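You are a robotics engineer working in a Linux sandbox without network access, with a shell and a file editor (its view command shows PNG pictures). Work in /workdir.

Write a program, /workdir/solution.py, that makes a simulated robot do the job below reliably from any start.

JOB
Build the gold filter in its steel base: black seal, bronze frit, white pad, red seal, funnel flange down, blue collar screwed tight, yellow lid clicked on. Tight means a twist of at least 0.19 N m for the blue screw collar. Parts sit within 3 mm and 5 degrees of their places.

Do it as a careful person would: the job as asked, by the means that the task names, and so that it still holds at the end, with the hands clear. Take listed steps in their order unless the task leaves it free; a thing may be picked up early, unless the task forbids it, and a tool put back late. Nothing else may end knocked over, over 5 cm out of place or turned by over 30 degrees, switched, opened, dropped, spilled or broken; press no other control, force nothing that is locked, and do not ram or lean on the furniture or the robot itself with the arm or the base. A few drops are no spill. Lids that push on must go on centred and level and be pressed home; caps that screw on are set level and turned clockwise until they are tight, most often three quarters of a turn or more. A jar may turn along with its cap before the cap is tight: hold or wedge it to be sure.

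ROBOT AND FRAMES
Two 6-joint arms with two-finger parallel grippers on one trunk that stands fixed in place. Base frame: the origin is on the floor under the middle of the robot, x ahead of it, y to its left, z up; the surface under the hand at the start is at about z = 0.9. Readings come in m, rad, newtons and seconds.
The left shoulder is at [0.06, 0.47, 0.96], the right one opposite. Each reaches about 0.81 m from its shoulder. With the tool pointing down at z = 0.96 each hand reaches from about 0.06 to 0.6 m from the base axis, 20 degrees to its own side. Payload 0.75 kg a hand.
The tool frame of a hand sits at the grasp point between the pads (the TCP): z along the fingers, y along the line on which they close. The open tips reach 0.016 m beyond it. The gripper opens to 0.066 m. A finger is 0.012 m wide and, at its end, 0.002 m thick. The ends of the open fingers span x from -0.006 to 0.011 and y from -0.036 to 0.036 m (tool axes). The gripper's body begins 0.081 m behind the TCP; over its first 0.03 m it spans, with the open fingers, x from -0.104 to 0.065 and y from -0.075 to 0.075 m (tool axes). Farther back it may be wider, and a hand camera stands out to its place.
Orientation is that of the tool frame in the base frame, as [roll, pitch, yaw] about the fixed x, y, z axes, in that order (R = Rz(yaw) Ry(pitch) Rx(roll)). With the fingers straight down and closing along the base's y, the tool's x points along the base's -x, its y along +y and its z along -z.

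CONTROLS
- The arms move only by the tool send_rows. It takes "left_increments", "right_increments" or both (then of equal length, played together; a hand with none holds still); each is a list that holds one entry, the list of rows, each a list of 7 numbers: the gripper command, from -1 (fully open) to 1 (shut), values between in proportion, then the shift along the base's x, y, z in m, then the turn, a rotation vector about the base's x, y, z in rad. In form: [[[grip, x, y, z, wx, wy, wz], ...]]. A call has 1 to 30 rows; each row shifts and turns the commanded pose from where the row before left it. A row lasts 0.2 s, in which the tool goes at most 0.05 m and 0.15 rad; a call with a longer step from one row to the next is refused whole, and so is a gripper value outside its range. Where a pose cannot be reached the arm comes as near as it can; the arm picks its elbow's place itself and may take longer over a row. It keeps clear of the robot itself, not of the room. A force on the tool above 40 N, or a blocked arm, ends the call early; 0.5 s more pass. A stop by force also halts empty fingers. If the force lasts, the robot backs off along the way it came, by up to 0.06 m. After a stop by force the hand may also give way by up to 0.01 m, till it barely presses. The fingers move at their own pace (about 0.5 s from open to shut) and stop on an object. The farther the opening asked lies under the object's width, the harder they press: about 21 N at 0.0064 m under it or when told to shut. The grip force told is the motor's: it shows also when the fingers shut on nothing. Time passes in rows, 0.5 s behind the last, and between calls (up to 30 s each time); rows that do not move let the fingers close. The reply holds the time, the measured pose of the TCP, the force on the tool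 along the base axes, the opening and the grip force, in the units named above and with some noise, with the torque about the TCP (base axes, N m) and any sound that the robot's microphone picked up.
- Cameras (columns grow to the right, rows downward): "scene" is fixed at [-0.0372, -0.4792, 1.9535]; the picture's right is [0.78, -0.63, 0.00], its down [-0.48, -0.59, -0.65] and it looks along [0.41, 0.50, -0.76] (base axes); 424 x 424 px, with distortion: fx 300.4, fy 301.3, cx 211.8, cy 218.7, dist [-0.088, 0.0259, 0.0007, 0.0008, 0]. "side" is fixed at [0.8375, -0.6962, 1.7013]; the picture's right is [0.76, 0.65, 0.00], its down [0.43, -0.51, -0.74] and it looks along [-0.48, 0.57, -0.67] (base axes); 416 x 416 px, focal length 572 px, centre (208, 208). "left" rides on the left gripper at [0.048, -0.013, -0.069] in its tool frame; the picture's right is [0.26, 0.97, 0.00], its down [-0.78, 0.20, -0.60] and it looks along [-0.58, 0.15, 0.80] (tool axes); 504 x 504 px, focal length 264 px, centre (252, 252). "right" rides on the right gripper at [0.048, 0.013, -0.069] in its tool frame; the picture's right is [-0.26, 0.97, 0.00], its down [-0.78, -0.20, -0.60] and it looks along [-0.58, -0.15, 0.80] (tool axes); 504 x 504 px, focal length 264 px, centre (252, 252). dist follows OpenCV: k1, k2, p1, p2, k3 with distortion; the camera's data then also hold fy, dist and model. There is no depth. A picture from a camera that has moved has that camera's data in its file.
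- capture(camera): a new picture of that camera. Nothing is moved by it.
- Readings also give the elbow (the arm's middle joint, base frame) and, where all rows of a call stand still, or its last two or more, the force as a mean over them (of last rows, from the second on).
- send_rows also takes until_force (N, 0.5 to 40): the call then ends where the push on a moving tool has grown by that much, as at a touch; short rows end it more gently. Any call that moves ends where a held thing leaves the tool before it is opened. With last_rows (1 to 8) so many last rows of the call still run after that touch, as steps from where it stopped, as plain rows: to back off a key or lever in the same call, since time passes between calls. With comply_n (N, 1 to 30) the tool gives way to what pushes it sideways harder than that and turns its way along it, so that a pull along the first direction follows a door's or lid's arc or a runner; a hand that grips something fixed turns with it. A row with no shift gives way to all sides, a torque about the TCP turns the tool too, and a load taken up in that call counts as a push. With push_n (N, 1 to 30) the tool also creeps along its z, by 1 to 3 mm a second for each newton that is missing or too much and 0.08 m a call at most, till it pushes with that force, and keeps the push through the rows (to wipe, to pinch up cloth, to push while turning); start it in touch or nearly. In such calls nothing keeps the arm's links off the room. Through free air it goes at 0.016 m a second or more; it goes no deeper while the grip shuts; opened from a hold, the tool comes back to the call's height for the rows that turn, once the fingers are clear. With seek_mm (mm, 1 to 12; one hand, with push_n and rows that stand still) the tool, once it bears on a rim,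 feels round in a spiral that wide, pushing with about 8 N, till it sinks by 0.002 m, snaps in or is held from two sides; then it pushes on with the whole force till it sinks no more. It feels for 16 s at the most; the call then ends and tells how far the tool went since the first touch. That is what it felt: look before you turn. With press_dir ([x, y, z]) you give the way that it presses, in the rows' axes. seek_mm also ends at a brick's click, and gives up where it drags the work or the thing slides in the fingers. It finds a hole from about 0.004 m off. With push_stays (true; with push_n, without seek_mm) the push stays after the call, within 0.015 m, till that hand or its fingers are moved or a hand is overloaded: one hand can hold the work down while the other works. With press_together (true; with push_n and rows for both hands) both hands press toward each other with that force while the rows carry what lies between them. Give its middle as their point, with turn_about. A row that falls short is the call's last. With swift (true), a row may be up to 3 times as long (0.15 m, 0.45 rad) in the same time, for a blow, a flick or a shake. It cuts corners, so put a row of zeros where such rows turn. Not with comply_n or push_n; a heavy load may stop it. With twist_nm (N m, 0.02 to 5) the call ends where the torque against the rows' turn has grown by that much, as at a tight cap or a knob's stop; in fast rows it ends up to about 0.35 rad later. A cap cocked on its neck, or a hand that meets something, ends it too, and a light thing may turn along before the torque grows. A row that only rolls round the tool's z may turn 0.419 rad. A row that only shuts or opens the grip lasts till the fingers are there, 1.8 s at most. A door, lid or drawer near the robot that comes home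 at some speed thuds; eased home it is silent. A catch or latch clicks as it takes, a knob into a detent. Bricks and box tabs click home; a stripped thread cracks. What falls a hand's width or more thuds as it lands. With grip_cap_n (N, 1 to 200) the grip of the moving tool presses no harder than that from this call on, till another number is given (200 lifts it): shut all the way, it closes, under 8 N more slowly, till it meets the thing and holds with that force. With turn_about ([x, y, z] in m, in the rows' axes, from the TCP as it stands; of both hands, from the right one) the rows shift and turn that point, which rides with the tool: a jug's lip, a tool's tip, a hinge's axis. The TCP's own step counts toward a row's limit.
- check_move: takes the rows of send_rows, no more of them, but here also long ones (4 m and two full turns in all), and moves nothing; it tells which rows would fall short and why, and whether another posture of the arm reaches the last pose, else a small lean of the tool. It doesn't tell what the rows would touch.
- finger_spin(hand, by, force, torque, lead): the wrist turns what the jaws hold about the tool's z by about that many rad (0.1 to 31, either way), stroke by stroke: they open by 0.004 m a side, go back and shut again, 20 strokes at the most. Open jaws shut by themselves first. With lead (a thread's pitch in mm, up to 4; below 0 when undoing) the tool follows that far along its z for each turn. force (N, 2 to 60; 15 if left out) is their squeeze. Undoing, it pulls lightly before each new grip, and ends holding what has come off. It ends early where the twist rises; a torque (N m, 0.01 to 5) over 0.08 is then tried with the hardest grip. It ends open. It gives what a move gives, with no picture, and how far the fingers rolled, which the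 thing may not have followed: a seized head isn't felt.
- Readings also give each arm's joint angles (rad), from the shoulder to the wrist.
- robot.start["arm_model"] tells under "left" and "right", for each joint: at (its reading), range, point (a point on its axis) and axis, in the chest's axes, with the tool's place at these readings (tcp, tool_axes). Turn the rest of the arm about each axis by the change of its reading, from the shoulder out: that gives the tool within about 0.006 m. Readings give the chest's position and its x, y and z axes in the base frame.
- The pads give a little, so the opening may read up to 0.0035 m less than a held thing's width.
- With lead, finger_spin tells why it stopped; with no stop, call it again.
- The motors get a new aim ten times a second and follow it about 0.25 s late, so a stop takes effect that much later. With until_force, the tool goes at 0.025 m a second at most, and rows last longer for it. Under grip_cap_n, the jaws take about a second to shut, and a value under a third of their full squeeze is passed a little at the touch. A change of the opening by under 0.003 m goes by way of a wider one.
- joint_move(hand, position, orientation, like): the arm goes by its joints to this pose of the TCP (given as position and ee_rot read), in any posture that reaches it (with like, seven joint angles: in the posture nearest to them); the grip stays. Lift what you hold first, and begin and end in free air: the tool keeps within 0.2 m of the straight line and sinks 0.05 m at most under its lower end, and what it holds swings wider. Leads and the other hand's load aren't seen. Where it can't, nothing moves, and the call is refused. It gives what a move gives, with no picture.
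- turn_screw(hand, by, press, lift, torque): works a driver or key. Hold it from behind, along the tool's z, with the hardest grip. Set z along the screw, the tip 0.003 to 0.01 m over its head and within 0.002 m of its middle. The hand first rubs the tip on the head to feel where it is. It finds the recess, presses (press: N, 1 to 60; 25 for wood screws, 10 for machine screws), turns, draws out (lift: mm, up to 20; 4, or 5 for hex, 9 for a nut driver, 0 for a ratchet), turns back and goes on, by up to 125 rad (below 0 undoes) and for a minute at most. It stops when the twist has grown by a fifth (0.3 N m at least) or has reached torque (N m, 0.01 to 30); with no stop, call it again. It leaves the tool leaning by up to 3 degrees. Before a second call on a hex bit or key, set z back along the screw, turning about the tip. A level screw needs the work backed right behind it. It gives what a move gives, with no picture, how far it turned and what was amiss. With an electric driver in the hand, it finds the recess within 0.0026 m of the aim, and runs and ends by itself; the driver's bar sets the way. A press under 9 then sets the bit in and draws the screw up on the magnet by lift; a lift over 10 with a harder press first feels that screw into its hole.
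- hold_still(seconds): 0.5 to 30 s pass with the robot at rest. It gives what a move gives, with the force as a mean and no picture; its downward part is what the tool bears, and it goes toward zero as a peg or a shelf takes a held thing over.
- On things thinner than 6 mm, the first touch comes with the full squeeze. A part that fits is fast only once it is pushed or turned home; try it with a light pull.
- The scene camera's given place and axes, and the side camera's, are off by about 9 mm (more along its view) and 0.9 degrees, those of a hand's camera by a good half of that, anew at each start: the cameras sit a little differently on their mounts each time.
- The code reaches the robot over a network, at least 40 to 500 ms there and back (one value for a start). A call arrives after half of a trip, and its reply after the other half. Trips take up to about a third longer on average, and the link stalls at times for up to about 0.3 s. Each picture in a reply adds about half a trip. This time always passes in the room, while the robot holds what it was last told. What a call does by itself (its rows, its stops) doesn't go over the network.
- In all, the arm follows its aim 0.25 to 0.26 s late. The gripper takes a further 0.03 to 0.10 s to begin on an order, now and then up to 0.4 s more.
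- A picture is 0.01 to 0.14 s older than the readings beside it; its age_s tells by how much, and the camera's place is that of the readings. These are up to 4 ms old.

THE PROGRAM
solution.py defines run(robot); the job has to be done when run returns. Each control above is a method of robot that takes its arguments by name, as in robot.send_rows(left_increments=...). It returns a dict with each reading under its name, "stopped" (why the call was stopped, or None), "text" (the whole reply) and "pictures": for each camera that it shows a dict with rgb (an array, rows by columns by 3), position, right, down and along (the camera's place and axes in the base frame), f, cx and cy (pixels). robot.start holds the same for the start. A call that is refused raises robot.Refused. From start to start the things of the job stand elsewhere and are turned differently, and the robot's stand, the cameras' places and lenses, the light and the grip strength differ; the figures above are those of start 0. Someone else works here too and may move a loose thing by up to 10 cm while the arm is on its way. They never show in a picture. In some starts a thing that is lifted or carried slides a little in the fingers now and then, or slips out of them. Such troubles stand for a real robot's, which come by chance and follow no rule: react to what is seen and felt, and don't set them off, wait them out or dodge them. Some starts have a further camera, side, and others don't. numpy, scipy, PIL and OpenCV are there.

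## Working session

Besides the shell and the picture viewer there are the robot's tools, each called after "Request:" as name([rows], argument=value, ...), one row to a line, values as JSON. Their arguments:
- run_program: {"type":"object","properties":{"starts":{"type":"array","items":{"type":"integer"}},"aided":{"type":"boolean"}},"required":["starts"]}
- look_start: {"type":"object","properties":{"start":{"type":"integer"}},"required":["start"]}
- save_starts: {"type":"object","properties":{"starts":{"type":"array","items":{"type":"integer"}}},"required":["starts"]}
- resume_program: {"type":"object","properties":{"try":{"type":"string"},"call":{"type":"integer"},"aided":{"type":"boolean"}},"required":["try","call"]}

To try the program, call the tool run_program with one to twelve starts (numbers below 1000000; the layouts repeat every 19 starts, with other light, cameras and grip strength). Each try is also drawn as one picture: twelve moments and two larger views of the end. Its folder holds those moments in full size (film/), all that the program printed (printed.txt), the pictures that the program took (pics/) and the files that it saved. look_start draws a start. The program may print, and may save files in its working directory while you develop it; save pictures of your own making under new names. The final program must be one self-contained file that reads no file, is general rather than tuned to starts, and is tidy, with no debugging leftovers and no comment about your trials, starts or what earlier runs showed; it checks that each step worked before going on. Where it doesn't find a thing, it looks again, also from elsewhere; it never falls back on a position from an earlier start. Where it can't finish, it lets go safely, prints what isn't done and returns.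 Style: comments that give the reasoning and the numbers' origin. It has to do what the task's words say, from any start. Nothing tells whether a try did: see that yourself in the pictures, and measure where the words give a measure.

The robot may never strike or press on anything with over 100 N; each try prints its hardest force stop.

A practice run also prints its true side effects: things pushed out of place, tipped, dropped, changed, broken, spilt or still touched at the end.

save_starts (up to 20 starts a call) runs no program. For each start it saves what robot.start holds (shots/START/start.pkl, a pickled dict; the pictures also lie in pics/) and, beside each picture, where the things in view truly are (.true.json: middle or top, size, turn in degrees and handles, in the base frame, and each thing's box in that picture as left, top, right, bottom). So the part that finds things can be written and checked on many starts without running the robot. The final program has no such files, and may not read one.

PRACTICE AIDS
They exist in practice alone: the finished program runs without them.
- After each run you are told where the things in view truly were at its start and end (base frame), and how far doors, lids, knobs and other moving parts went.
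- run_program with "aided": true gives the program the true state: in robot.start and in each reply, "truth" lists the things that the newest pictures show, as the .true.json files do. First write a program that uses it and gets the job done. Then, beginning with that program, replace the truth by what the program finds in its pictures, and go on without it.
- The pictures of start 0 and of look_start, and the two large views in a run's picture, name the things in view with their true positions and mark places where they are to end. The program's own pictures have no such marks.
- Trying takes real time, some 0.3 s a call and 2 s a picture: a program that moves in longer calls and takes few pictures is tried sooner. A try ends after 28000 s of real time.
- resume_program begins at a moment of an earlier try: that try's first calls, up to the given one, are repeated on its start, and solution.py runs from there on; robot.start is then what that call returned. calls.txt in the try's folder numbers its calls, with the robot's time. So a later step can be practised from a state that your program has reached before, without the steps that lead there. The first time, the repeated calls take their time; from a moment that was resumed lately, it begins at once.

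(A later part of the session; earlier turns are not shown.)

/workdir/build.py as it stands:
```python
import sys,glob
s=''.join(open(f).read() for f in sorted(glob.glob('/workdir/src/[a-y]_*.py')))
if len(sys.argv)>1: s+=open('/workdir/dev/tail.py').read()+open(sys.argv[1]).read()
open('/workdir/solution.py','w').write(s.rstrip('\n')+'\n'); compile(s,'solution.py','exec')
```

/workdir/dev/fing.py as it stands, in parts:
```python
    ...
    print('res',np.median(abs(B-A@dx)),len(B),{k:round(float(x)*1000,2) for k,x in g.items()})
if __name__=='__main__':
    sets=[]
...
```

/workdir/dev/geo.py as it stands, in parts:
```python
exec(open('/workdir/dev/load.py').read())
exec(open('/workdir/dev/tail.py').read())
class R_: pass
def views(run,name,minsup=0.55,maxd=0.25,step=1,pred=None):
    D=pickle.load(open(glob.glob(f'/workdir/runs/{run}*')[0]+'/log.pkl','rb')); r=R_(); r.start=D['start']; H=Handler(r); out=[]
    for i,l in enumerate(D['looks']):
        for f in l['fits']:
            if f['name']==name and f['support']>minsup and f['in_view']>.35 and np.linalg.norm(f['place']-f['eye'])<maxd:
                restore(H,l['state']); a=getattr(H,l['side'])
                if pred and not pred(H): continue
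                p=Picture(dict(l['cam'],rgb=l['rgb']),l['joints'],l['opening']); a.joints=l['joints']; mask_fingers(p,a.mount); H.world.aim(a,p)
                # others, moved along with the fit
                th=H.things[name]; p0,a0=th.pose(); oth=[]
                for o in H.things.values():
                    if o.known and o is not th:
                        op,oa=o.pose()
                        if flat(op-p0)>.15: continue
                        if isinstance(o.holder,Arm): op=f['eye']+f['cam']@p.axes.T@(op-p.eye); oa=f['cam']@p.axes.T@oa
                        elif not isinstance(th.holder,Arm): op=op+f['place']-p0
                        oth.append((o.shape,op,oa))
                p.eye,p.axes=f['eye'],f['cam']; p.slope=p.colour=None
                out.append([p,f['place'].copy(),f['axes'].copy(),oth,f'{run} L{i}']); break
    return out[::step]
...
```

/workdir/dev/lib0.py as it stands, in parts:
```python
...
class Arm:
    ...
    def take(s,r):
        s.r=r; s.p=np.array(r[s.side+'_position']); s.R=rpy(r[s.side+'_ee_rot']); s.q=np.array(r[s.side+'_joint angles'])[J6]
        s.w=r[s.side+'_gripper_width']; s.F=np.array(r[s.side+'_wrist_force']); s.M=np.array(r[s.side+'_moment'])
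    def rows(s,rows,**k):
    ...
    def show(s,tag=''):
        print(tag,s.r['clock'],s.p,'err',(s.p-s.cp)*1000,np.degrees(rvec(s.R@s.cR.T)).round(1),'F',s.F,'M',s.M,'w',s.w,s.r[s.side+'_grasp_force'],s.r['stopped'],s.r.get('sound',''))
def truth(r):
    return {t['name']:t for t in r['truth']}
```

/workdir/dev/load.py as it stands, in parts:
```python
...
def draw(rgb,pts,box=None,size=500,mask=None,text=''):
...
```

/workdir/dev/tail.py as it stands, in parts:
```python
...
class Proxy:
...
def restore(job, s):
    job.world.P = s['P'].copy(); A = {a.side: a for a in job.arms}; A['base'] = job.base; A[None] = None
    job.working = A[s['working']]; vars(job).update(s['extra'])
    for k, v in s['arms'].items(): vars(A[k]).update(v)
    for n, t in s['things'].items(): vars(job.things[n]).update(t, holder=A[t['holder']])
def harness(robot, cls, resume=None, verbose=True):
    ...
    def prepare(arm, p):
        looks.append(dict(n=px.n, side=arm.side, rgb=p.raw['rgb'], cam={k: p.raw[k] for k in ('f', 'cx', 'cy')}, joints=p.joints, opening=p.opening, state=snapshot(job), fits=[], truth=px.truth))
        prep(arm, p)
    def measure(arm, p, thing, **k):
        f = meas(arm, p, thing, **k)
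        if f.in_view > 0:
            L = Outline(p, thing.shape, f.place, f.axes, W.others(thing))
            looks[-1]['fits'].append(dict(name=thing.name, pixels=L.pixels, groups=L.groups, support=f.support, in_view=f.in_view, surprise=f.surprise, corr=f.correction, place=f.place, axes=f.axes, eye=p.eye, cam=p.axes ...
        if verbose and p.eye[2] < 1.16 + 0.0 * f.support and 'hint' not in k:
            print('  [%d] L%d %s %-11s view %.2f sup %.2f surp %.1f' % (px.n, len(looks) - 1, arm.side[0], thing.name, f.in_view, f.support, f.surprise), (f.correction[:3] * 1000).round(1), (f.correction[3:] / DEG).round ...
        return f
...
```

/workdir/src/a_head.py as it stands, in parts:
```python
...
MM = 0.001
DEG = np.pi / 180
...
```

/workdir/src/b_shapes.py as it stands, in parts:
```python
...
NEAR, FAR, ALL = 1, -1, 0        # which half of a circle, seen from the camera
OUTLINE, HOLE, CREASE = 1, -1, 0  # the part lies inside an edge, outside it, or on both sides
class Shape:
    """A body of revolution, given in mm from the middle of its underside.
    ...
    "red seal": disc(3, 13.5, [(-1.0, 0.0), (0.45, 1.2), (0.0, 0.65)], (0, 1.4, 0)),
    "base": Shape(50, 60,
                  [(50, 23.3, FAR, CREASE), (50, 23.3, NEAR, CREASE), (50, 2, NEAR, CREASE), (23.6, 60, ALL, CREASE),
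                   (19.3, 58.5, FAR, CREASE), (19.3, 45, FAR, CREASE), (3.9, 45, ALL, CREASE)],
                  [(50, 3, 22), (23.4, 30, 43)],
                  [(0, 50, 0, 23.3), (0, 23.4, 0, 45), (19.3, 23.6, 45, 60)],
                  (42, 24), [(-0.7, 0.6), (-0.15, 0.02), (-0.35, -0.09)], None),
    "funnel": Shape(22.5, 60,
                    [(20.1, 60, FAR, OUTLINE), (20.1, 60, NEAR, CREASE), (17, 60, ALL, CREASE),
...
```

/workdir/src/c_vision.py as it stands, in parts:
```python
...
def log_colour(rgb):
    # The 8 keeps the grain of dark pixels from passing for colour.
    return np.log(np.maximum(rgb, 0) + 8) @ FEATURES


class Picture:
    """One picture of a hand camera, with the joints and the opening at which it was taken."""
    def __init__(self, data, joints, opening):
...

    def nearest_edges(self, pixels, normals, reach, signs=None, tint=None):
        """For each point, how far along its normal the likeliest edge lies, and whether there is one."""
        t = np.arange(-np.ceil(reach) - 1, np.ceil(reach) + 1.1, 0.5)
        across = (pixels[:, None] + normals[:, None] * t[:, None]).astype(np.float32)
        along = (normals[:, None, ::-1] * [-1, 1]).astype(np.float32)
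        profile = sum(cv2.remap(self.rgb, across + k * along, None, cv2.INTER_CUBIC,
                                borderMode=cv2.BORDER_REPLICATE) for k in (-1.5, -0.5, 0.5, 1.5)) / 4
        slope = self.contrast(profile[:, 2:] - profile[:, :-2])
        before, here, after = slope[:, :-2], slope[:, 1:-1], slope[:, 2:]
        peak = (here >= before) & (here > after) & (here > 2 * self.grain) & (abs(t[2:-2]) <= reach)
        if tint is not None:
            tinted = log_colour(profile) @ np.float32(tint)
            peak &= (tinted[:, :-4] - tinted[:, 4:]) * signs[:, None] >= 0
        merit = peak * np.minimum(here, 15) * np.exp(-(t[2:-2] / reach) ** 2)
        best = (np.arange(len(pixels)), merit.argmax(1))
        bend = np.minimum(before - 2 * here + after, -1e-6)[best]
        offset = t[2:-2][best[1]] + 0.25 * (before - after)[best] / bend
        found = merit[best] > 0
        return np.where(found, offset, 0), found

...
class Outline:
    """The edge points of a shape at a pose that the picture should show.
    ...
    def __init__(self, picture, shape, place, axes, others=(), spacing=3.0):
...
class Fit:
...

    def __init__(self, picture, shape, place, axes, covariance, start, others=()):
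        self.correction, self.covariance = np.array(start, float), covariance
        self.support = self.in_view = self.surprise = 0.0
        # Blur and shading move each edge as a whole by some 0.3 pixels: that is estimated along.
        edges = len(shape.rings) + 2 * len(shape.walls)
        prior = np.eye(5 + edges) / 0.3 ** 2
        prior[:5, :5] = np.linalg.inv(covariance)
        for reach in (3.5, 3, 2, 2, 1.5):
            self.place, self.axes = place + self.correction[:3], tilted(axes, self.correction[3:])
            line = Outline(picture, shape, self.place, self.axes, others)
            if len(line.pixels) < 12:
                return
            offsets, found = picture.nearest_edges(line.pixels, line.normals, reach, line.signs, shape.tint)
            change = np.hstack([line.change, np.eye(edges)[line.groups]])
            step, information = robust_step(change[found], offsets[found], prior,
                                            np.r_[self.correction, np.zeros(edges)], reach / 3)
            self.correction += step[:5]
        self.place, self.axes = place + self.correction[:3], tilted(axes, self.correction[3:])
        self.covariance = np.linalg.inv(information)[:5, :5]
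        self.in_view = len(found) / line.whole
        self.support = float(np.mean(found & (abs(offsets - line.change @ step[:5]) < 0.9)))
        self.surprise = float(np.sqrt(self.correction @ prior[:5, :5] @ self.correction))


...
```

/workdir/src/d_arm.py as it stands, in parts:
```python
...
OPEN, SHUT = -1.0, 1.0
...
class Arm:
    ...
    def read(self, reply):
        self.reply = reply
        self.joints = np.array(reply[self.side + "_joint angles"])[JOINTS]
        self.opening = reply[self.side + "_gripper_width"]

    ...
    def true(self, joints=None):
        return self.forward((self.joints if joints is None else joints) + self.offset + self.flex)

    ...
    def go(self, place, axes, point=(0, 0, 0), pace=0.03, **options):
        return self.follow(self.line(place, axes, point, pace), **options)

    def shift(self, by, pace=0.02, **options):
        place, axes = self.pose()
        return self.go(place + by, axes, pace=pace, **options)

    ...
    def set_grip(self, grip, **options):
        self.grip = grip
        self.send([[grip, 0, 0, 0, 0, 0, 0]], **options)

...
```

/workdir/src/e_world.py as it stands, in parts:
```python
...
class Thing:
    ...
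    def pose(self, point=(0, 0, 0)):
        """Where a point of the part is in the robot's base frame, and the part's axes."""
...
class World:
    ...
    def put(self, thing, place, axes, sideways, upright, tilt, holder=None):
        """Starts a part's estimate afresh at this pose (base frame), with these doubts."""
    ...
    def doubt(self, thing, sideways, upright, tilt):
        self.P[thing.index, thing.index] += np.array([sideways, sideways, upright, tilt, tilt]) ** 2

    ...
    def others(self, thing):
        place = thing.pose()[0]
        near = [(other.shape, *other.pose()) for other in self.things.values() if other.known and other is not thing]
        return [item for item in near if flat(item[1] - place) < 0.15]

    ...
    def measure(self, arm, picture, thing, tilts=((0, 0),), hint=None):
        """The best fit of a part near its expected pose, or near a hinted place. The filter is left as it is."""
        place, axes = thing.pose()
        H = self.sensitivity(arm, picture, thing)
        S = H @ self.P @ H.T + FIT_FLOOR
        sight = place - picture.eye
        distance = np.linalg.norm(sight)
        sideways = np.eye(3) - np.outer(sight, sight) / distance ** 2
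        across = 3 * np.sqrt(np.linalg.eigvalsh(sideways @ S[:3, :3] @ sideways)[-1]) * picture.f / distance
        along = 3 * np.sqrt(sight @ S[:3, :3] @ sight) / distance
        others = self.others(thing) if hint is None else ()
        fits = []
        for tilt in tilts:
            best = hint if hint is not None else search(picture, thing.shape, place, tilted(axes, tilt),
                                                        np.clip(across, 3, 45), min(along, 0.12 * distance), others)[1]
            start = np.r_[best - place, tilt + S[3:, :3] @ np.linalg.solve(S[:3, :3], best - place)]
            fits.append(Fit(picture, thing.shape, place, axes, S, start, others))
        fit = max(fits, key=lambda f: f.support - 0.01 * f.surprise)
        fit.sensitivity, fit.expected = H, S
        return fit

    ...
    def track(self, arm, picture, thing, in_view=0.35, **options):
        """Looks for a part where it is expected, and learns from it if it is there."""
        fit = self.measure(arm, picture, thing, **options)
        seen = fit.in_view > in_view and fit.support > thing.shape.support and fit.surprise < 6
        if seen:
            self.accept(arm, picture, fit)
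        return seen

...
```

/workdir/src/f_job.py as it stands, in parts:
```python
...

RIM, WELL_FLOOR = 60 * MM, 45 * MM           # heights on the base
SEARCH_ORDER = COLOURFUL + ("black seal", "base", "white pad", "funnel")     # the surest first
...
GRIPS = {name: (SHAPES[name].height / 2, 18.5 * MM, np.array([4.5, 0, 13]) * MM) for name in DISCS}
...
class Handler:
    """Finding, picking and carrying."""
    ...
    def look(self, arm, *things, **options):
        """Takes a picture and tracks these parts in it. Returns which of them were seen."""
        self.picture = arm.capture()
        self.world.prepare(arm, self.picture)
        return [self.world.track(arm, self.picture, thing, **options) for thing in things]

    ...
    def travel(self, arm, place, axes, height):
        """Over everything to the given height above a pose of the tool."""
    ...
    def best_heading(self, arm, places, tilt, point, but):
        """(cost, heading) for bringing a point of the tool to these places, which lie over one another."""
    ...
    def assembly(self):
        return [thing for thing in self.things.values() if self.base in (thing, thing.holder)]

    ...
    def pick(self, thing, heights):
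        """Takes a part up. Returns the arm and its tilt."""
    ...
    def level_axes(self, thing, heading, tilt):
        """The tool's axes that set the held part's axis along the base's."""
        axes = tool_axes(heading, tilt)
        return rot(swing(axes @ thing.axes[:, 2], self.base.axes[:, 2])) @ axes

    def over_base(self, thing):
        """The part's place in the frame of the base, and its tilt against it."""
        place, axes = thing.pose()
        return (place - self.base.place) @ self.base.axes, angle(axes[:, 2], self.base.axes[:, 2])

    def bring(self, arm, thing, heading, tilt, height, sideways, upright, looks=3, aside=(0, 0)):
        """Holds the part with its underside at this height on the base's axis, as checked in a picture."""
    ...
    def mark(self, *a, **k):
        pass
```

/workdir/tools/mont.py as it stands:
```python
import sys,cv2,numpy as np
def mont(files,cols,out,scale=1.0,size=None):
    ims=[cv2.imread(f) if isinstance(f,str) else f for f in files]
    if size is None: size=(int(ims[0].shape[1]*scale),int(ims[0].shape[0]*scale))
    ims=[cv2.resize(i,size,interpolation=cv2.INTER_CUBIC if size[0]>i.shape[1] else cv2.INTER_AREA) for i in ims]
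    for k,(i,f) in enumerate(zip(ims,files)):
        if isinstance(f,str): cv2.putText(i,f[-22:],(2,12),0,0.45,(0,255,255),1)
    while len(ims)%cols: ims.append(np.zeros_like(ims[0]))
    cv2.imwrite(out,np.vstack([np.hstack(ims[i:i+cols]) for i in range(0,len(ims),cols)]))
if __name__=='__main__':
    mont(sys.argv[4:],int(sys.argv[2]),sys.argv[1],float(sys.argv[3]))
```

```bash
cd /workdir && ls runs runs/009_start1 runs/009_start1/film && cat runs/009_start1/printed.txt | tail -70 && cat dev/load.py tools/show.py
```

```text
runs:
002_start0
003_start0
004_start3
004_start8
005_start3
006_start8
007_start6
008_start19
008_start20
008_start21
008_start22
008_start23
008_start24
008_start25
008_start26
008_start27
008_start28
009_start1

runs/009_start1:
calls.txt
film
film.png
log.pkl
marks.pkl
pics
printed.txt
solution.py

runs/009_start1/film:
00_0s.png
01_24s.png
02_36s.png
03_52s.png
04_68s.png
05_84s.png
06_96s.png
07_115s.png
08_136s.png
09_161s.png
10_181s.png
11_210s.png
  [24] L10 l base        view 0.77 sup 0.73 surp 1.4 [-0.4  0.3 -0.2] [-0.3  0.2]
  [24] L10 l black seal  view 0.86 sup 0.93 surp 0.3 [-0. -0.  0.] [ 0.1 -0.1]
MARK above black seal call 24 t 37.9 {'arm': 'left', 'heading': np.float64(-1.044641950683044), 'tilt': np.float64(0.0)}
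  [33] L11 l base        view 0.61 sup 0.84 surp 1.0 [-0.5 -0.5  0.2] [-0.1 -0.1]
  [33] L11 l black seal  view 0.86 sup 0.76 surp 0.3 [ 0.  -0.  -0.1] [-0.1 -0.2]
  [42] L12 l base        view 0.61 sup 0.87 surp 2.9 [ 0.4 -0.8  0.9] [-0.1 -0.1]
  [42] L12 l black seal  view 0.86 sup 0.74 surp 0.5 [ 0.  -0.  -0.1] [-0.1 -0.2]
  [46] L13 l base        view 0.59 sup 0.89 surp 2.2 [-0.4  0.5 -0.4] [0. 0.]
  [46] L13 l black seal  view 0.86 sup 0.76 surp 0.3 [ 0.  -0.  -0.1] [-0.1 -0.1]
   release at [ 0.31 -0.05 65.85] 0.3 tips 3.2
  [49] L14 l base        view 1.00 sup 0.78 surp 0.6 [ 0.3  0.  -0.1] [ 0.  -0.2]
  [49] L14 l black seal  view 0.85 sup 0.79 surp 1.1 [-0.4 -0.4  0.9] [ 0.7 -0.3]
   seated at [-0.34 -0.36 45.76] 0.8
   truth [('black seal', [0.314, 0.036, 0.945], 0)]
  [51] L15 l bronze frit view 1.00 sup 1.00 surp 0.5 [-0.4 -1.2  1.1] [-0.1  0.1]
  [53] L16 l bronze frit view 1.00 sup 1.00 surp 0.8 [-0.8  0.   0.3] [0.1 0. ]
  [57] L17 l bronze frit view 1.00 sup 0.98 surp 1.0 [-0.5 -0.  -0.1] [ 0.1 -0.2]
  [59] L18 l bronze frit view 1.00 sup 0.98 surp 1.2 [ 0.3 -0.   0.2] [-0.  -0.1]
  [63] L19 l bronze frit view 1.00 sup 1.00 surp 1.5 [-0.3 -0.3  0. ] [ 0. -0.]
  [66] L20 l bronze frit view 0.74 sup 1.00 surp 0.3 [ 0.1 -0.1 -0.2] [ 0.4 -0.4]
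  [68] L21 l base        view 0.69 sup 0.79 surp 1.3 [ 0.3 -0.9  1.1] [-0.5 -0.4]
  [68] L21 l bronze frit view 0.76 sup 1.00 surp 0.1 [ 0.  0. -0.] [-0.1  0. ]
  [70] L22 l base        view 0.42 sup 0.84 surp 0.5 [-0.7 -0.9  0.7] [-0.2 -0. ]
  [70] L22 l bronze frit view 0.74 sup 0.91 surp 0.4 [-0.  0. -0.] [-0.2 -0.2]
MARK above bronze frit call 70 t 101.9 {'arm': 'left', 'heading': np.float64(-1.0489070499342057), 'tilt': np.float64(0.0)}
  [79] L23 l base        view 0.48 sup 0.81 surp 1.8 [ 0.7  0.7 -0.2] [-0.  -0.2]
  [79] L23 l bronze frit view 0.76 sup 0.51 surp 0.2 [-0. -0. -0.] [-0.1 -0.1]
   release at [-1.07 -0.55 62.8 ] 0.4 tips 0.7
  [82] L24 l base        view 0.84 sup 0.85 surp 1.6 [ 0.5 -0.1 -0.2] [ 0.1 -0.4]
  [82] L24 l bronze frit view 0.81 sup 0.32 surp 4.1 [ 0.2 -1.6  3.5] [-2.  -3.5]
   seated at [-0. -0. 48.] 0.0
   truth [('bronze frit', [0.314, 0.036, 0.949], 0)]
  [84] L25 l white pad   view 1.00 sup 1.00 surp 0.3 [-0.4 -0.3  0.5] [0.  0.1]
  [86] L26 l white pad   view 1.00 sup 1.00 surp 0.8 [-0.7 -0.6 -0.2] [0.2 0.1]
  [89] L27 l white pad   view 1.00 sup 1.00 surp 1.2 [-0.1  0.5 -0. ] [-0.1 -0.3]
  [92] L28 l white pad   view 1.00 sup 0.95 surp 2.7 [ 0.6 -0.6  0.3] [-0.2 -0.2]
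  [94] L29 l white pad   view 1.00 sup 0.97 surp 1.7 [-0.4  0.1 -0.4] [ 0. -0.]
  [97] L30 l white pad   view 0.77 sup 1.00 surp 0.6 [-0.4  0.1 -0.4] [-0.2 -0.5]
  [99] L31 l base        view 0.60 sup 0.74 surp 2.2 [ 0.9 -0.4  1.5] [-0.2 -1. ]
  [99] L31 l white pad   view 0.77 sup 0.65 surp 0.4 [ 0.  -0.1 -0.2] [-0.1 -0.2]
  [102] L32 l base        view 0.44 sup 0.67 surp 1.2 [ 0.3  0.  -0.7] [ 0.3 -0.3]
  [102] L32 l white pad   view 0.77 sup 0.77 surp 0.3 [-0.  0. -0.] [ 0.2 -0. ]
MARK above white pad call 102 t 145.8 {'arm': 'left', 'heading': np.float64(-1.049350731756629), 'tilt': np.float64(0.0)}
  [111] L33 l base        view 0.50 sup 0.72 surp 2.1 [ 0.6 -0.5  1.5] [-0.1 -0. ]
  [111] L33 l white pad   view 0.77 sup 0.54 surp 2.9 [ 0.5 -0.6  0.2] [-0.3 -0.4]
   release at [-1.3  -1.46 62.58] 0.3 tips 0.6
  [114] L34 l base        view 0.82 sup 0.80 surp 4.2 [-0.4 -0.6 -3.5] [-0.4 -0.3]
  [114] L34 l white pad   view 0.00 sup 0.00 surp 0.0 [ 2.5 -2.4 -4.1] [0.1 0.1]
   seated at [ 0.  0. 52.] 0.0
   truth [('white filter pad', [0.314, 0.036, 0.952], 0)]
  [116] L35 l red seal    view 1.00 sup 0.96 surp 1.0 [-2.5 -3.3  0.4] [-0.2  0.2]
  [118] L36 l red seal    view 1.00 sup 0.93 surp 1.4 [0.6 0.1 1.3] [0.2 0.2]
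  [122] L37 l red seal    view 1.00 sup 0.93 surp 1.5 [-0.3 -0.5 -0.5] [0.2 0.3]
  [127] L38 l red seal    view 1.00 sup 0.93 surp 1.3 [-0.4  0.  -0.1] [0.  0.2]
  [130] L39 l red seal    view 0.86 sup 1.00 surp 0.4 [-0.   0.1  0.3] [ 0.5 -0.4]
  [132] L40 l base        view 0.74 sup 0.75 surp 2.1 [ 3.6 -1.1  1.6] [-0.3 -1.1]
  [132] L40 l red seal    view 0.86 sup 1.00 surp 0.2 [ 0. -0.  0.] [-0.  -0.1]
  [135] L41 l base        view 0.67 sup 0.75 surp 1.5 [ 0.4 -0.9  0.8] [-0.4  0.3]
  [135] L41 l red seal    view 0.86 sup 1.00 surp 0.1 [-0. -0. -0.] [ 0. -0.]
MARK above red seal call 135 t 194.1 {'arm': 'left', 'heading': np.float64(-1.0500159090365084), 'tilt': np.float64(0.0)}
  [138] L42 l base        view 0.43 sup 0.85 surp 1.6 [-1.  -0.2 -0.7] [-0.1  0.2]
  [138] L42 l red seal    view 0.86 sup 0.97 surp 0.3 [ 0. -0. -0.] [0.1 0.1]
  [144] L43 l base        view 0.44 sup 0.78 surp 0.5 [ 0.1 -0.   0.1] [0.  0.1]
  [144] L43 l red seal    view 0.86 sup 0.99 surp 0.2 [-0.  0.  0.] [-0.   0.1]
   release at [-0.24 -0.16 64.43] 0.6 tips 2.5
  [147] L44 l base        view 0.82 sup 0.65 surp 2.6 [ 0.3 -0.  -3.9] [-0.   0.3]
  [147] L44 l red seal    view 1.00 sup 0.93 surp 1.7 [ 0.2 -0.4  1.6] [-0.   0.5]
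   seated at [ 0.22 -0.42 55.38] 0.5
   truth [('red seal', [0.314, 0.036, 0.955], 0)]
MARK discs call 147 t 209.3 {}
import sys,glob,pickle,json,time
sys.path[:0]=['/workdir/dev','/workdir/tools']
for _f in sorted(glob.glob('/workdir/src/[a-y]_*.py')): exec(compile(open(_f).read(),_f,'exec'))
from mont import mont
np.set_printoptions(precision=4,suppress=True,linewidth=200)
def rpy(a): return Rotation.from_euler('xyz',a).as_matrix()
def draw(rgb,pts,box=None,size=500,mask=None,text=''):
    pts=[p for p in pts if len(p)]
    if box is None:
        allp=np.vstack(pts); lo=allp.min(0)-10; hi=allp.max(0)+10; w=max(hi-lo); c=(lo+hi)/2
    else: c=np.array(box[:2]); w=box[2]
    k=size/w; M=np.array([[k,0,size/2-k*c[0]],[0,k,size/2-k*c[1]]])
    im=np.ascontiguousarray(rgb[:,:,::-1]).astype(np.uint8)
    if mask is not None: im[mask==0,1]=im[mask==0,1]//2+40
    im=cv2.warpAffine(im,M,(size,size),flags=cv2.INTER_CUBIC)
    C=[(0,0,255),(0,255,0),(255,0,255),(255,255,0),(0,255,255),(255,0,0),(0,128,255),(255,255,255)]
    for j,p in enumerate(pts):
        for u in p: cv2.circle(im,tuple((np.round((u*k+M[:,2])*8)).astype(int).tolist()),8,C[j%len(C)],-1,cv2.LINE_AA,3)
    cv2.putText(im,text,(3,14),0,.45,(0,0,0),3); cv2.putText(im,text,(3,14),0,.45,(0,255,255),1)
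    return im
TN={"base":"steel filter base","black seal":"black seal","bronze frit":"bronze frit","white pad":"white filter pad","red seal":"red seal","funnel":"clear filter funnel","collar":"blue screw collar","lid":"yellow funnel lid"}
def layout(s):
    T={}
    for f in glob.glob(f'/workdir/shots/{s%19}/pics/*.true.json'):
        for t in json.load(open(f))['things']: T[t['name']]=t
    o={}
    for k,n in TN.items():
        if n not in T: continue
        t=T[n]; c=np.array(t['centre']); c[2]=t['foot_top_z'][0]
        if k=='base': y=np.radians(t['yaw']); c[:2]-=0.011*np.array([-np.sin(y),np.cos(y)])
        o[k]=c
    return o
"show.py run looks... : overlays of the fits"
exec(open('/workdir/dev/load.py').read())
import argparse
ap=argparse.ArgumentParser(); ap.add_argument('run'); ap.add_argument('looks',nargs='+'); ap.add_argument('-s',type=int,default=480); ap.add_argument('-c',type=int,default=3); ap.add_argument('-f',action='store_true'); ap.add_argument('-n',action='store_true'); ap.add_argument('-o')
a=ap.parse_args(); L=pickle.load(open(glob.glob(f'/workdir/runs/{a.run}*')[0]+'/log.pkl','rb'))['looks']; ims=[]
for w in a.looks:
    for i in (range(int(w.split(':')[0]),min(len(L),int(w.split(':')[1]))) if ':' in w else [int(w)]):
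        l=L[i]; F=[f for f in l['fits'] if not a.o or a.o in f['name']]; pts=[f['pixels'] for f in F]; box=None
        if a.f or not pts: box=(252,252,504)
        elif a.n: p=np.vstack(pts); lo=p.min(0)-10; hi=p.max(0)+10; box=(*(lo+hi)/2,max(hi-lo))
        ims.append(draw(l['rgb'],[] if a.n else pts,box=box,size=a.s,text=f'L{i} '+' '.join(f"{f['name'][:5]} {f['support']:.2f}" for f in F)))
mont(ims,min(a.c,len(ims)),'/workdir/view/a.png')
```

View /workdir/start0/pics/000_side.png

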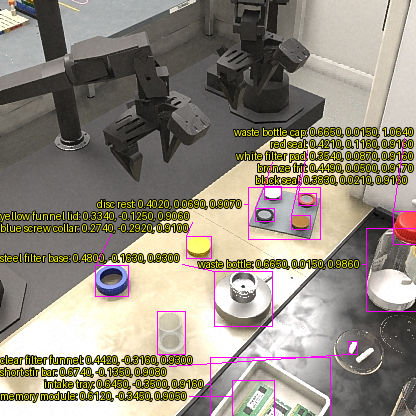

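```bash
cd /workdir && python - <<'E'
import re
s=open('src/b_shapes.py').read()
old=s[s.index('    "base": Shape(50, 60,'):s.index('                  (42, 24), [(-0.7')]
new='''    "base": Shape(50, 60,
                  [(50, 23.9, FAR, CREASE), (50, 23.9, NEAR, CREASE), (50, 2, NEAR, CREASE), (23, 60.3, FAR, CREASE),
                   (19.6, 58.7, ALL, CREASE), (19.6, 44, FAR, CREASE), (3.94, 44, ALL, CREASE),
                   (23.5, 27.4, NEAR, CREASE), (21, 60, NEAR, CREASE)],
                  [(50, 3, 22), (23.5, 30, 43)],
                  [(0, 50, 0, 23.9), (0, 23.5, 0, 44), (19.6, 23.4, 44, 58.7), (21, 22.8, 58, 60)],
'''
open('src/b_shapes.py','w').write(s.replace(old,new))
s=open('src/f_job.py').read()
open('src/f_job.py','w').write(s.replace('60 * MM, 45 * MM','60 * MM, 44 * MM'))
E
python - <<'E'
import json,glob
for s in range(19):
    T={}
    for f in glob.glob(f'/workdir/shots/{s}/pics/*.true.json'):
        for t in json.load(open(f))['things']: T[t['name']]=t
    if s==0:
        for t in T.values(): print({k:v for k,v in t.items() if k!='box'})
    print(s,[ (n[:8],t.get('tilt')) for n,t in T.items() if t.get('tilt')], len(T))
E
cat /tmp/t3.py; python /tmp/t3.py
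```

```text
{'name': 'steel filter base', 'centre': [0.48, -0.163, 0.93], 'size': [0.1, 0.122, 0.06], 'yaw': -7.0, 'tilt': 0, 'foot_top_z': [0.9, 0.96]}
{'name': 'black seal', 'centre': [0.383, 0.021, 0.916], 'size': [0.037, 0.037, 0.003], 'yaw': -67.0, 'tilt': 0, 'foot_top_z': [0.915, 0.918]}
{'name': 'bronze frit', 'centre': [0.449, 0.05, 0.917], 'size': [0.037, 0.037, 0.004], 'yaw': -67.0, 'tilt': 0, 'foot_top_z': [0.915, 0.919]}
{'name': 'white filter pad', 'centre': [0.354, 0.087, 0.916], 'size': [0.037, 0.037, 0.002], 'yaw': -67.0, 'tilt': 0, 'foot_top_z': [0.915, 0.917]}
{'name': 'red seal', 'centre': [0.421, 0.116, 0.916], 'size': [0.037, 0.037, 0.003], 'yaw': -67.0, 'tilt': 0, 'foot_top_z': [0.915, 0.918]}
{'name': 'clear filter funnel', 'centre': [0.442, -0.316, 0.93], 'size': [0.045, 0.045, 0.06], 'yaw': 70.0, 'tilt': 0, 'foot_top_z': [0.9, 0.96]}
{'name': 'blue screw collar', 'centre': [0.274, -0.292, 0.91], 'size': [0.057, 0.057, 0.02], 'yaw': 30.0, 'tilt': 0, 'foot_top_z': [0.9, 0.92]}
{'name': 'yellow funnel lid', 'centre': [0.334, -0.125, 0.906], 'size': [0.047, 0.047, 0.012], 'yaw': 96.0, 'tilt': 0, 'foot_top_z': [0.9, 0.912]}
{'name': 'disc rest', 'centre': [0.402, 0.069, 0.907], 'size': [0.125, 0.125, 0.015], 'yaw': -67.0, 'tilt': 0, 'foot_top_z': [0.9, 0.915]}
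{'name': 'hood light switch', 'centre': [0.459, 0.25, 1.3], 'moves': 'turns', 'axis': [0.0, 1.0, 0.0], 'pivot': [0.461, 0.25, 1.3], 'now': 14.0, 'shut_open': [-14.0, 14.0]}
{'name': 'waste bottle cap', 'centre': [0.665, 0.015, 1.064], 'size': [0.052, 0.052, 0.025], 'yaw': -90.0, 'tilt': 0, 'foot_top_z': [1.051, 1.076]}
{'name': 'memory module', 'centre': [0.612, -0.345, 0.905], 'size': [0.133, 0.03, 0.002], 'yaw': -85.0, 'tilt': 0, 'foot_top_z': [0.904, 0.906]}
{'name': 'waste bottle', 'centre': [0.665, 0.015, 0.986], 'size': [0.086, 0.086, 0.172], 'yaw': -90.0, 'tilt': 0, 'foot_top_z': [0.9, 1.072]}
{'name': 'wash bottle', 'centre': [0.676, 0.125, 1.005], 'size': [0.103, 0.074, 0.209], 'yaw': -30.0, 'tilt': 0, 'foot_top_z': [0.9, 1.109]}
{'name': 'short stir bar', 'centre': [0.674, -0.135, 0.908], 'size': [0.025, 0.008, 0.008], 'yaw': -82.0, 'tilt': 0, 'foot_top_z': [0.904, 0.912]}
{'name': 'intake tray', 'centre': [0.645, -0.35, 0.916], 'size': [0.19, 0.124, 0.032], 'yaw': -86.0, 'tilt': 0, 'foot_top_z': [0.9, 0.932]}
0 [] 16
1 [] 14
2 [] 16
3 [] 11
4 [] 16
5 [] 15
6 [] 9
7 [] 10
8 [] 9
9 [] 10
10 [] 15
11 [] 10
12 [] 12
13 [] 12
14 [] 15
15 [] 9
16 [] 11
17 [] 10
18 [] 13
exec(open('/workdir/dev/load.py').read())
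class R: pass
for s in range(19):
    r=R(); r.start=pickle.load(open(f'shots/{s}/start.pkl','rb')); T=layout(s); H=Handler(r)
    for n,c in T.items(): H.world.put(H.things[n],c,np.eye(3),0,0,0)
    if len(T)<8: print(s,'missing',set(SHAPES)-set(T))
    o=[]; t=time.time()
    for n,hs in [(d,(RIM,RIM+.03)) for d in DISCS]+[('funnel',(.057,.075)),('collar',(.045,.125)),('lid',(.11,.13))]:
        if n not in T: continue
        try: a,tl,h=H.plan(H.things[n],hs); o.append('%s%2d/%+3d'%(a.side[0],round(tl/DEG),round((h-a.heading(T[n]))/DEG)))
        except Trouble as e: o.append('  none ')
        if n!='funnel' and 0: pass
        H.things[n].known=False
    print('%2d'%s,*o,'dist R %.3f L %.3f'%(flat(T['base']-H.right.shoulder),flat(T['base']-H.left.shoulder)),round(time.time()-t,1))
 0 r12/ +0 r24/ +0 r20/ +0 r36/ +0 r 0/ +0 r 0/ +0 r 0/ +0 dist R 0.513 L 0.768 0.2
 1 l 0/ +0 l 0/ +0 l 0/ +0 l 0/ +0 r12/ +0 r16/ +0 r16/+15 dist R 0.566 L 0.503 0.6
 2 r12/ +0 r28/ +0 r24/ +0 l32/ +0 r 0/ +0 r 0/ +0 r 0/ +0 dist R 0.482 L 0.658 0.2
 3 l12/-15 l12/ +0 l12/ +0 l12/ +0 r12/ +0 r 4/ +0 r 8/ +0 dist R 0.533 L 0.574 0.5
 4 r48/ +0 l44/+30 l44/ +0 l44/ +0 r16/ +0 r16/ +0 r20/ +0 dist R 0.579 L 0.705 0.4
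 5 r 0/ +0 r 8/ +0 r16/ +0 r24/ +0 r 0/ +0 r 0/ +0 r 0/ +0 dist R 0.371 L 0.713 0.1
 6 l12/ +0 l12/ +0 l12/ +0 l12/ +0 r20/ +0 r24/ +0 r24/ +0 dist R 0.605 L 0.570 0.6
 7 l32/ +0 l32/ +0 l32/ +0 l32/ +0 l36/ +0 r12/ +0 l36/ +0 dist R 0.564 L 0.657 0.5
 8 l12/ +0 l12/ +0 l12/ +0 l12/ +0 r 4/ +0 r20/ +0 r 8/ +0 dist R 0.541 L 0.585 0.5
 9 l28/+30 l28/-30 l28/ +0 l28/ +0 r28/ +0 r32/ +0 r32/ +0 dist R 0.636 L 0.635 0.6
10 r16/ +0 l20/ +0 l20/ +0 l20/ +0 r 0/ +0 r 0/ +0 r 0/ +0 dist R 0.472 L 0.615 0.2
11 l20/-15 l20/-15 l20/ +0 l20/ +0 r12/ +0 r16/ +0 r16/ +0 dist R 0.571 L 0.609 0.5
12 l20/-15 r16/ +0 l20/ +0 l20/ +0 l24/ +0 r 0/ +0 r 0/ +0 dist R 0.479 L 0.613 0.4
13 r 8/ +0 r12/ +0 r28/ +0 r32/ +0 r 8/ +0 r 8/ +0 r24/ +0 dist R 0.546 L 0.688 0.3
14 r 8/ +0 r16/ +0 r28/ +0 r32/ +0 r 0/ +0 r 0/ +0 r 0/ +0 dist R 0.480 L 0.665 0.2
15 r20/ +0 l24/ +0 l24/ +0 l24/ +0 r 0/ +0 r 0/ +0 l32/ +0 dist R 0.509 L 0.631 0.3
16 r16/ +0 l32/ +0 r32/ +0 l32/ +0 r20/ +0 r20/ +0 r24/ +0 dist R 0.598 L 0.664 0.3
17 l 4/-15 l 4/ +0 l 4/ +0 l 4/ +0 r16/ +0 r20/ +0 r20/ +0 dist R 0.589 L 0.551 0.6
18 l 0/ +0 l 0/ +0 l 0/ +0 l 0/ +0 r12/ +0 r16/ +0 r16/ +0 dist R 0.568 L 0.501 0.4
```

```bash
cd /workdir && python tools/show.py 009 13 23 33 24 34 44 -n -s 420
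```

```text
(no output)
```

View /workdir/view/a.png

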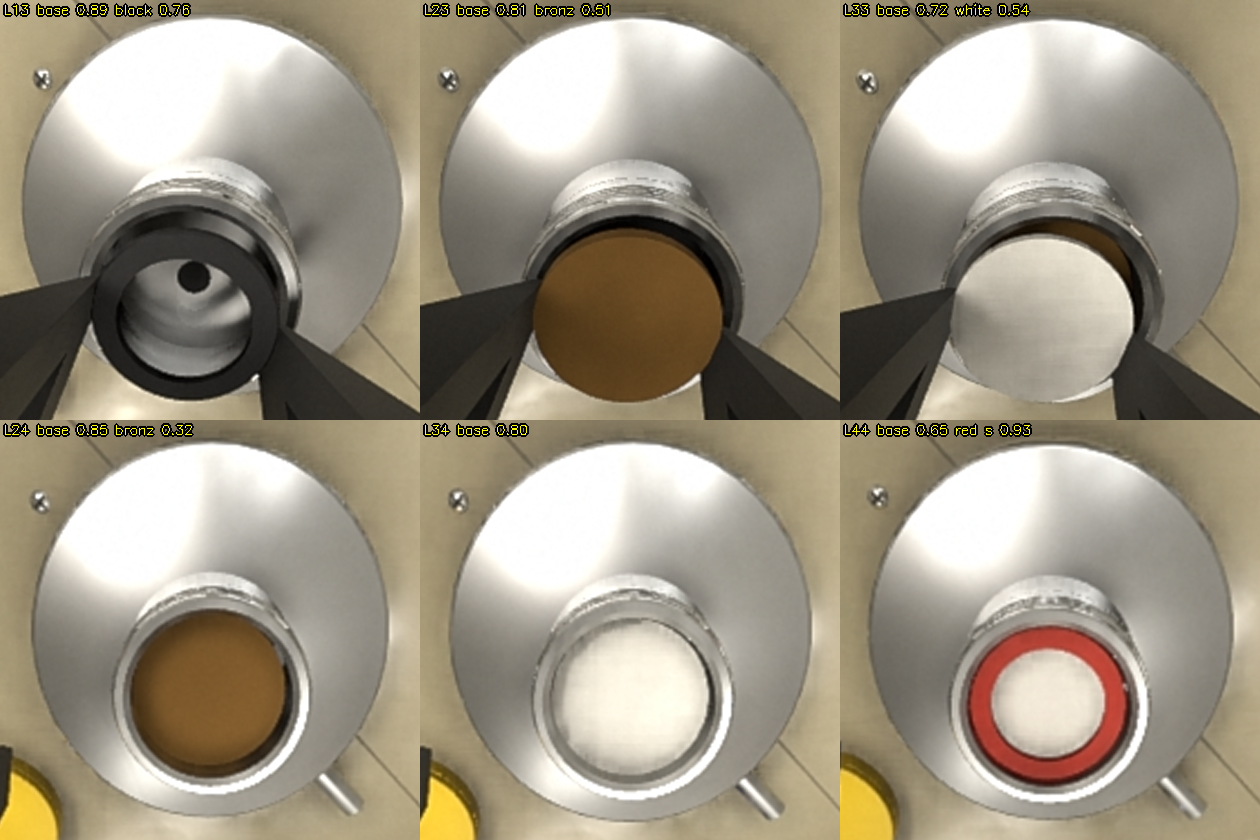

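```bash
cd /workdir && cat > /tmp/u1.py <<'E'
exec(open('/workdir/dev/load.py').read())
exec(open('/workdir/dev/tail.py').read())
def replay(run,i):
    D=pickle.load(open(glob.glob(f'/workdir/runs/{run}*')[0]+'/log.pkl','rb'))
    class R: pass
    r=R(); r.start=D['start']; job=Handler(r); l=D['looks'][i]; restore(job,l['state'])
    arm=getattr(job,l['side']); p=Picture(dict(rgb=l['rgb'],**l['cam']),l['joints'],l['opening']); job.world.prepare(arm,p)
    return job,arm,p,l
def showfit(job,p,l,th,f,size=600,box=None):
    L=Outline(p,th.shape,f.place,f.axes,job.world.others(th))
    off,found=p.nearest_edges(L.pixels,L.normals,1.5,L.signs,th.shape.tint)
    ok=found&(abs(off)<0.9)
    return draw(l['rgb'],[L.pixels[~ok],L.pixels[ok]],size=size,box=box,text=f'{th.name} {f.support:.2f} {f.in_view:.2f}')
if __name__=='__main__':
    ims=[]
    for i,n in ((23,'bronze frit'),(33,'white pad'),(24,'base'),(34,'base')):
        job,arm,p,l=replay('009',i)
        if n!='base': job.world.track(arm,p,job.base)
        th=job.things[n]; f=job.world.measure(arm,p,th); print(f.correction*1000,f.support)
        ims.append(showfit(job,p,l,th,f))
    mont(ims,2,'/workdir/view/a.png')
E
python /tmp/u1.py; sed '/__main__/,$d' /tmp/u1.py > dev/rep.py
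```

```text
[-0.011 -0.023 -0.041 -2.556 -0.916] 0.5106382978723404
[ 0.454 -0.641  0.186 -5.57  -6.656] 0.5416666666666666
[ 0.387 -0.17  -0.632  5.544  0.338] 0.8695652173913043
[-0.422 -0.407  0.045  1.137 10.173] 0.8888888888888888
```

View /workdir/view/a.png

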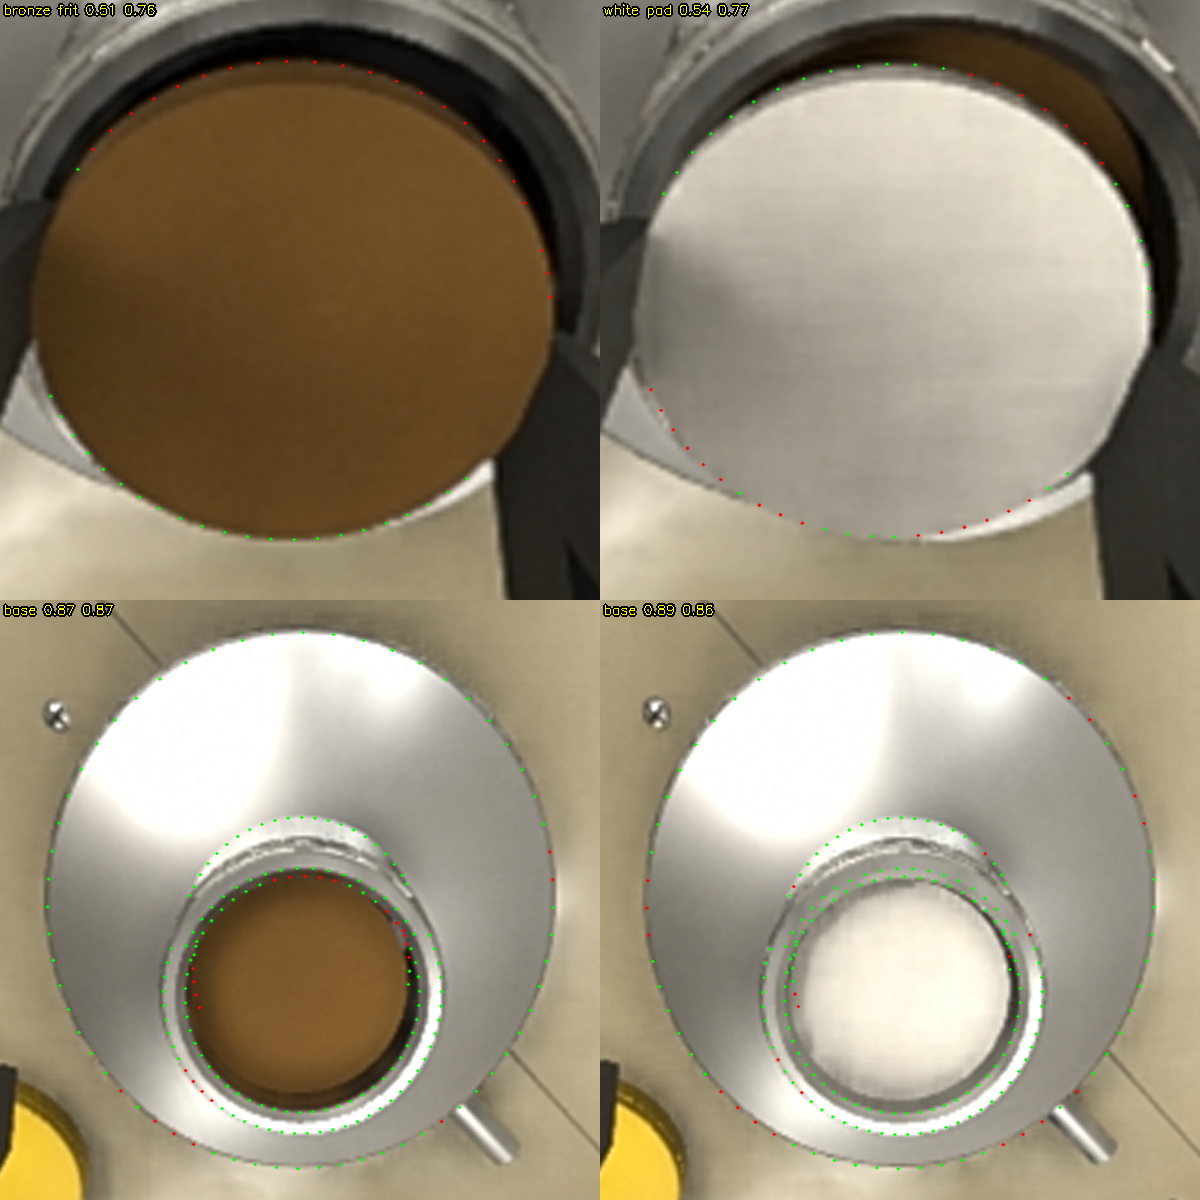

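```bash
cd /workdir && python - <<'E'
s=open('src/c_vision.py').read()
s=s.replace('''    def nearest_edges(self, pixels, normals, reach, signs=None, tint=None):
        """For each point, how far along its normal the likeliest edge lies, and whether there is one."""
''','''    def nearest_edges(self, pixels, normals, reach, signs, tint, lenience=0.0):
        """For each point, how far along its normal the likeliest edge lies, and whether there is one.

        An edge across which the tint changes the wrong way counts by the lenience (0 to 1).
        """
''')
s=s.replace('''        if tint is not None:
            tinted = log_colour(profile) @ np.float32(tint)
            peak &= (tinted[:, :-4] - tinted[:, 4:]) * signs[:, None] >= 0
        merit = peak * np.minimum(here, 15) * np.exp(-(t[2:-2] / reach) ** 2)
''','''        merit = peak * np.minimum(here, 15) * np.exp(-(t[2:-2] / reach) ** 2)
        if tint is not None:
            tinted = log_colour(profile) @ np.float32(tint)
            merit *= np.where((tinted[:, :-4] - tinted[:, 4:]) * signs[:, None] >= 0, 1, lenience)
''')
s=s.replace("def __init__(self, picture, shape, place, axes, covariance, start, others=()):","def __init__(self, picture, shape, place, axes, covariance, start, others, lenience):")
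s=s.replace("line.signs, shape.tint)\n            change","line.signs, shape.tint, lenience)\n            change")
open('src/c_vision.py','w').write(s)
s=open('src/e_world.py').read()
s=s.replace('''        fits = []
''','''        # Only the bench is a known background; a part in the hand or on the base may lie against anything.
        lenience = 0 if thing.holder is None else 0.5
        fits = []
''')
s=s.replace("S, start, others))","S, start, others, lenience))")
open('src/e_world.py','w').write(s)
E
cat > dev/x2.py <<'E'
def tr(px,*names):
    for n in names:
        for t in px.truth.values():
            if n in t['name'] and 'centre' in t and 'foot_top_z' in t and (n!='funnel' or 'clear' in t['name']): print('   truth',t['name'],t['centre'],t['foot_top_z'],'yaw',t['yaw'],'tilt',t['tilt'],{k:v for k,v in t.items() if k not in ('name','centre','foot_top_z','yaw','tilt','size','box')} or '')
def st(job,th,tag=''):
    p,t=job.over_base(th); print('  ',tag,th.name,'over base',(p*1000).round(2),'tilt %.1f'%(t/DEG))
def fr(arm,tag=''):
    r=arm.reply; s=arm.side
    print('  ',tag,'F',r.get(s+'_mean force',r[s+'_wrist_force']),'M',r[s+'_moment'],'w %.4f'%r[s+'_gripper_width'],'g',r[s+'_grasp_force'])
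def carry(job,th,heights,over):
    arm,tilt=job.pick(th,heights)
    heading=job.best_heading(arm,[job.base.pose((0,0,z+GRIPS[th.name][0]))[0] for z in heights],tilt,GRIPS[th.name][2],job.assembly()+[th])[1]
    axes=job.level_axes(th,heading,tilt)
    above=job.base.pose((0,0,over))[0]-axes@th.place
    job.travel(arm,above,axes,above[2]+0.04)
    job.world.doubt(job.base,1*MM,0.2*MM,0.1*DEG)
    job.look(arm,job.base,th)
    return arm,heading,tilt
def run(robot):
    job, px, finish = harness(robot, Handler, resume=('/workdir/runs/009_start1','discs'))
    try:
        F=job.things['funnel']; job.squeeze=15
        arm,heading,tilt=carry(job,F,(0.055,0.075),RIM); st(job,F); tr(px,'funnel')
        job.bring(arm,F,heading,tilt,lambda:RIM+0.015,2*MM,4*MM,1); st(job,F); tr(px,'funnel')
        job.mark('above funnel',arm=arm.side,heading=heading,tilt=tilt)
        job.bring(arm,F,heading,tilt,lambda:RIM+0.003,0.6*MM,1.5*MM,4); st(job,F); tr(px,'funnel','base'); fr(arm)
        for z in (RIM-0.002,RIM-0.005,RIM-0.008):
            arm.go(job.base.pose((0,0,z))[0],job.level_axes(F,heading,tilt),F.place,pace=0.003); fr(arm)
            job.world.doubt(F,.5*MM,1*MM,1*DEG); job.look(arm,job.base,F); st(job,F); tr(px,'funnel')
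        arm.set_grip(OPEN)
        job.world.put(F,*F.pose(),1*MM,1.5*MM,1*DEG,job.base)
        job.look(arm,job.base,F); st(job,F); tr(px,'funnel')
        arm.shift(-arm.pose()[1][:,2]*0.04); job.look(arm,job.base,F); st(job,F); tr(px,'funnel')
        job.mark('funnel')
        C=job.things['collar']
        arm,heading,tilt=carry(job,C,(0.045,0.125),0.12); st(job,C); tr(px,'collar')
        job.bring(arm,C,heading,tilt,lambda:0.125,2*MM,4*MM,1); st(job,C); tr(px,'collar')
        job.mark('above collar',arm=arm.side,heading=heading,tilt=tilt)
    except Exception: _tb.print_exc(file=_sys.stdout)
    finally: finish()
E
python build.py dev/x2.py
```

```text
(no output)
```

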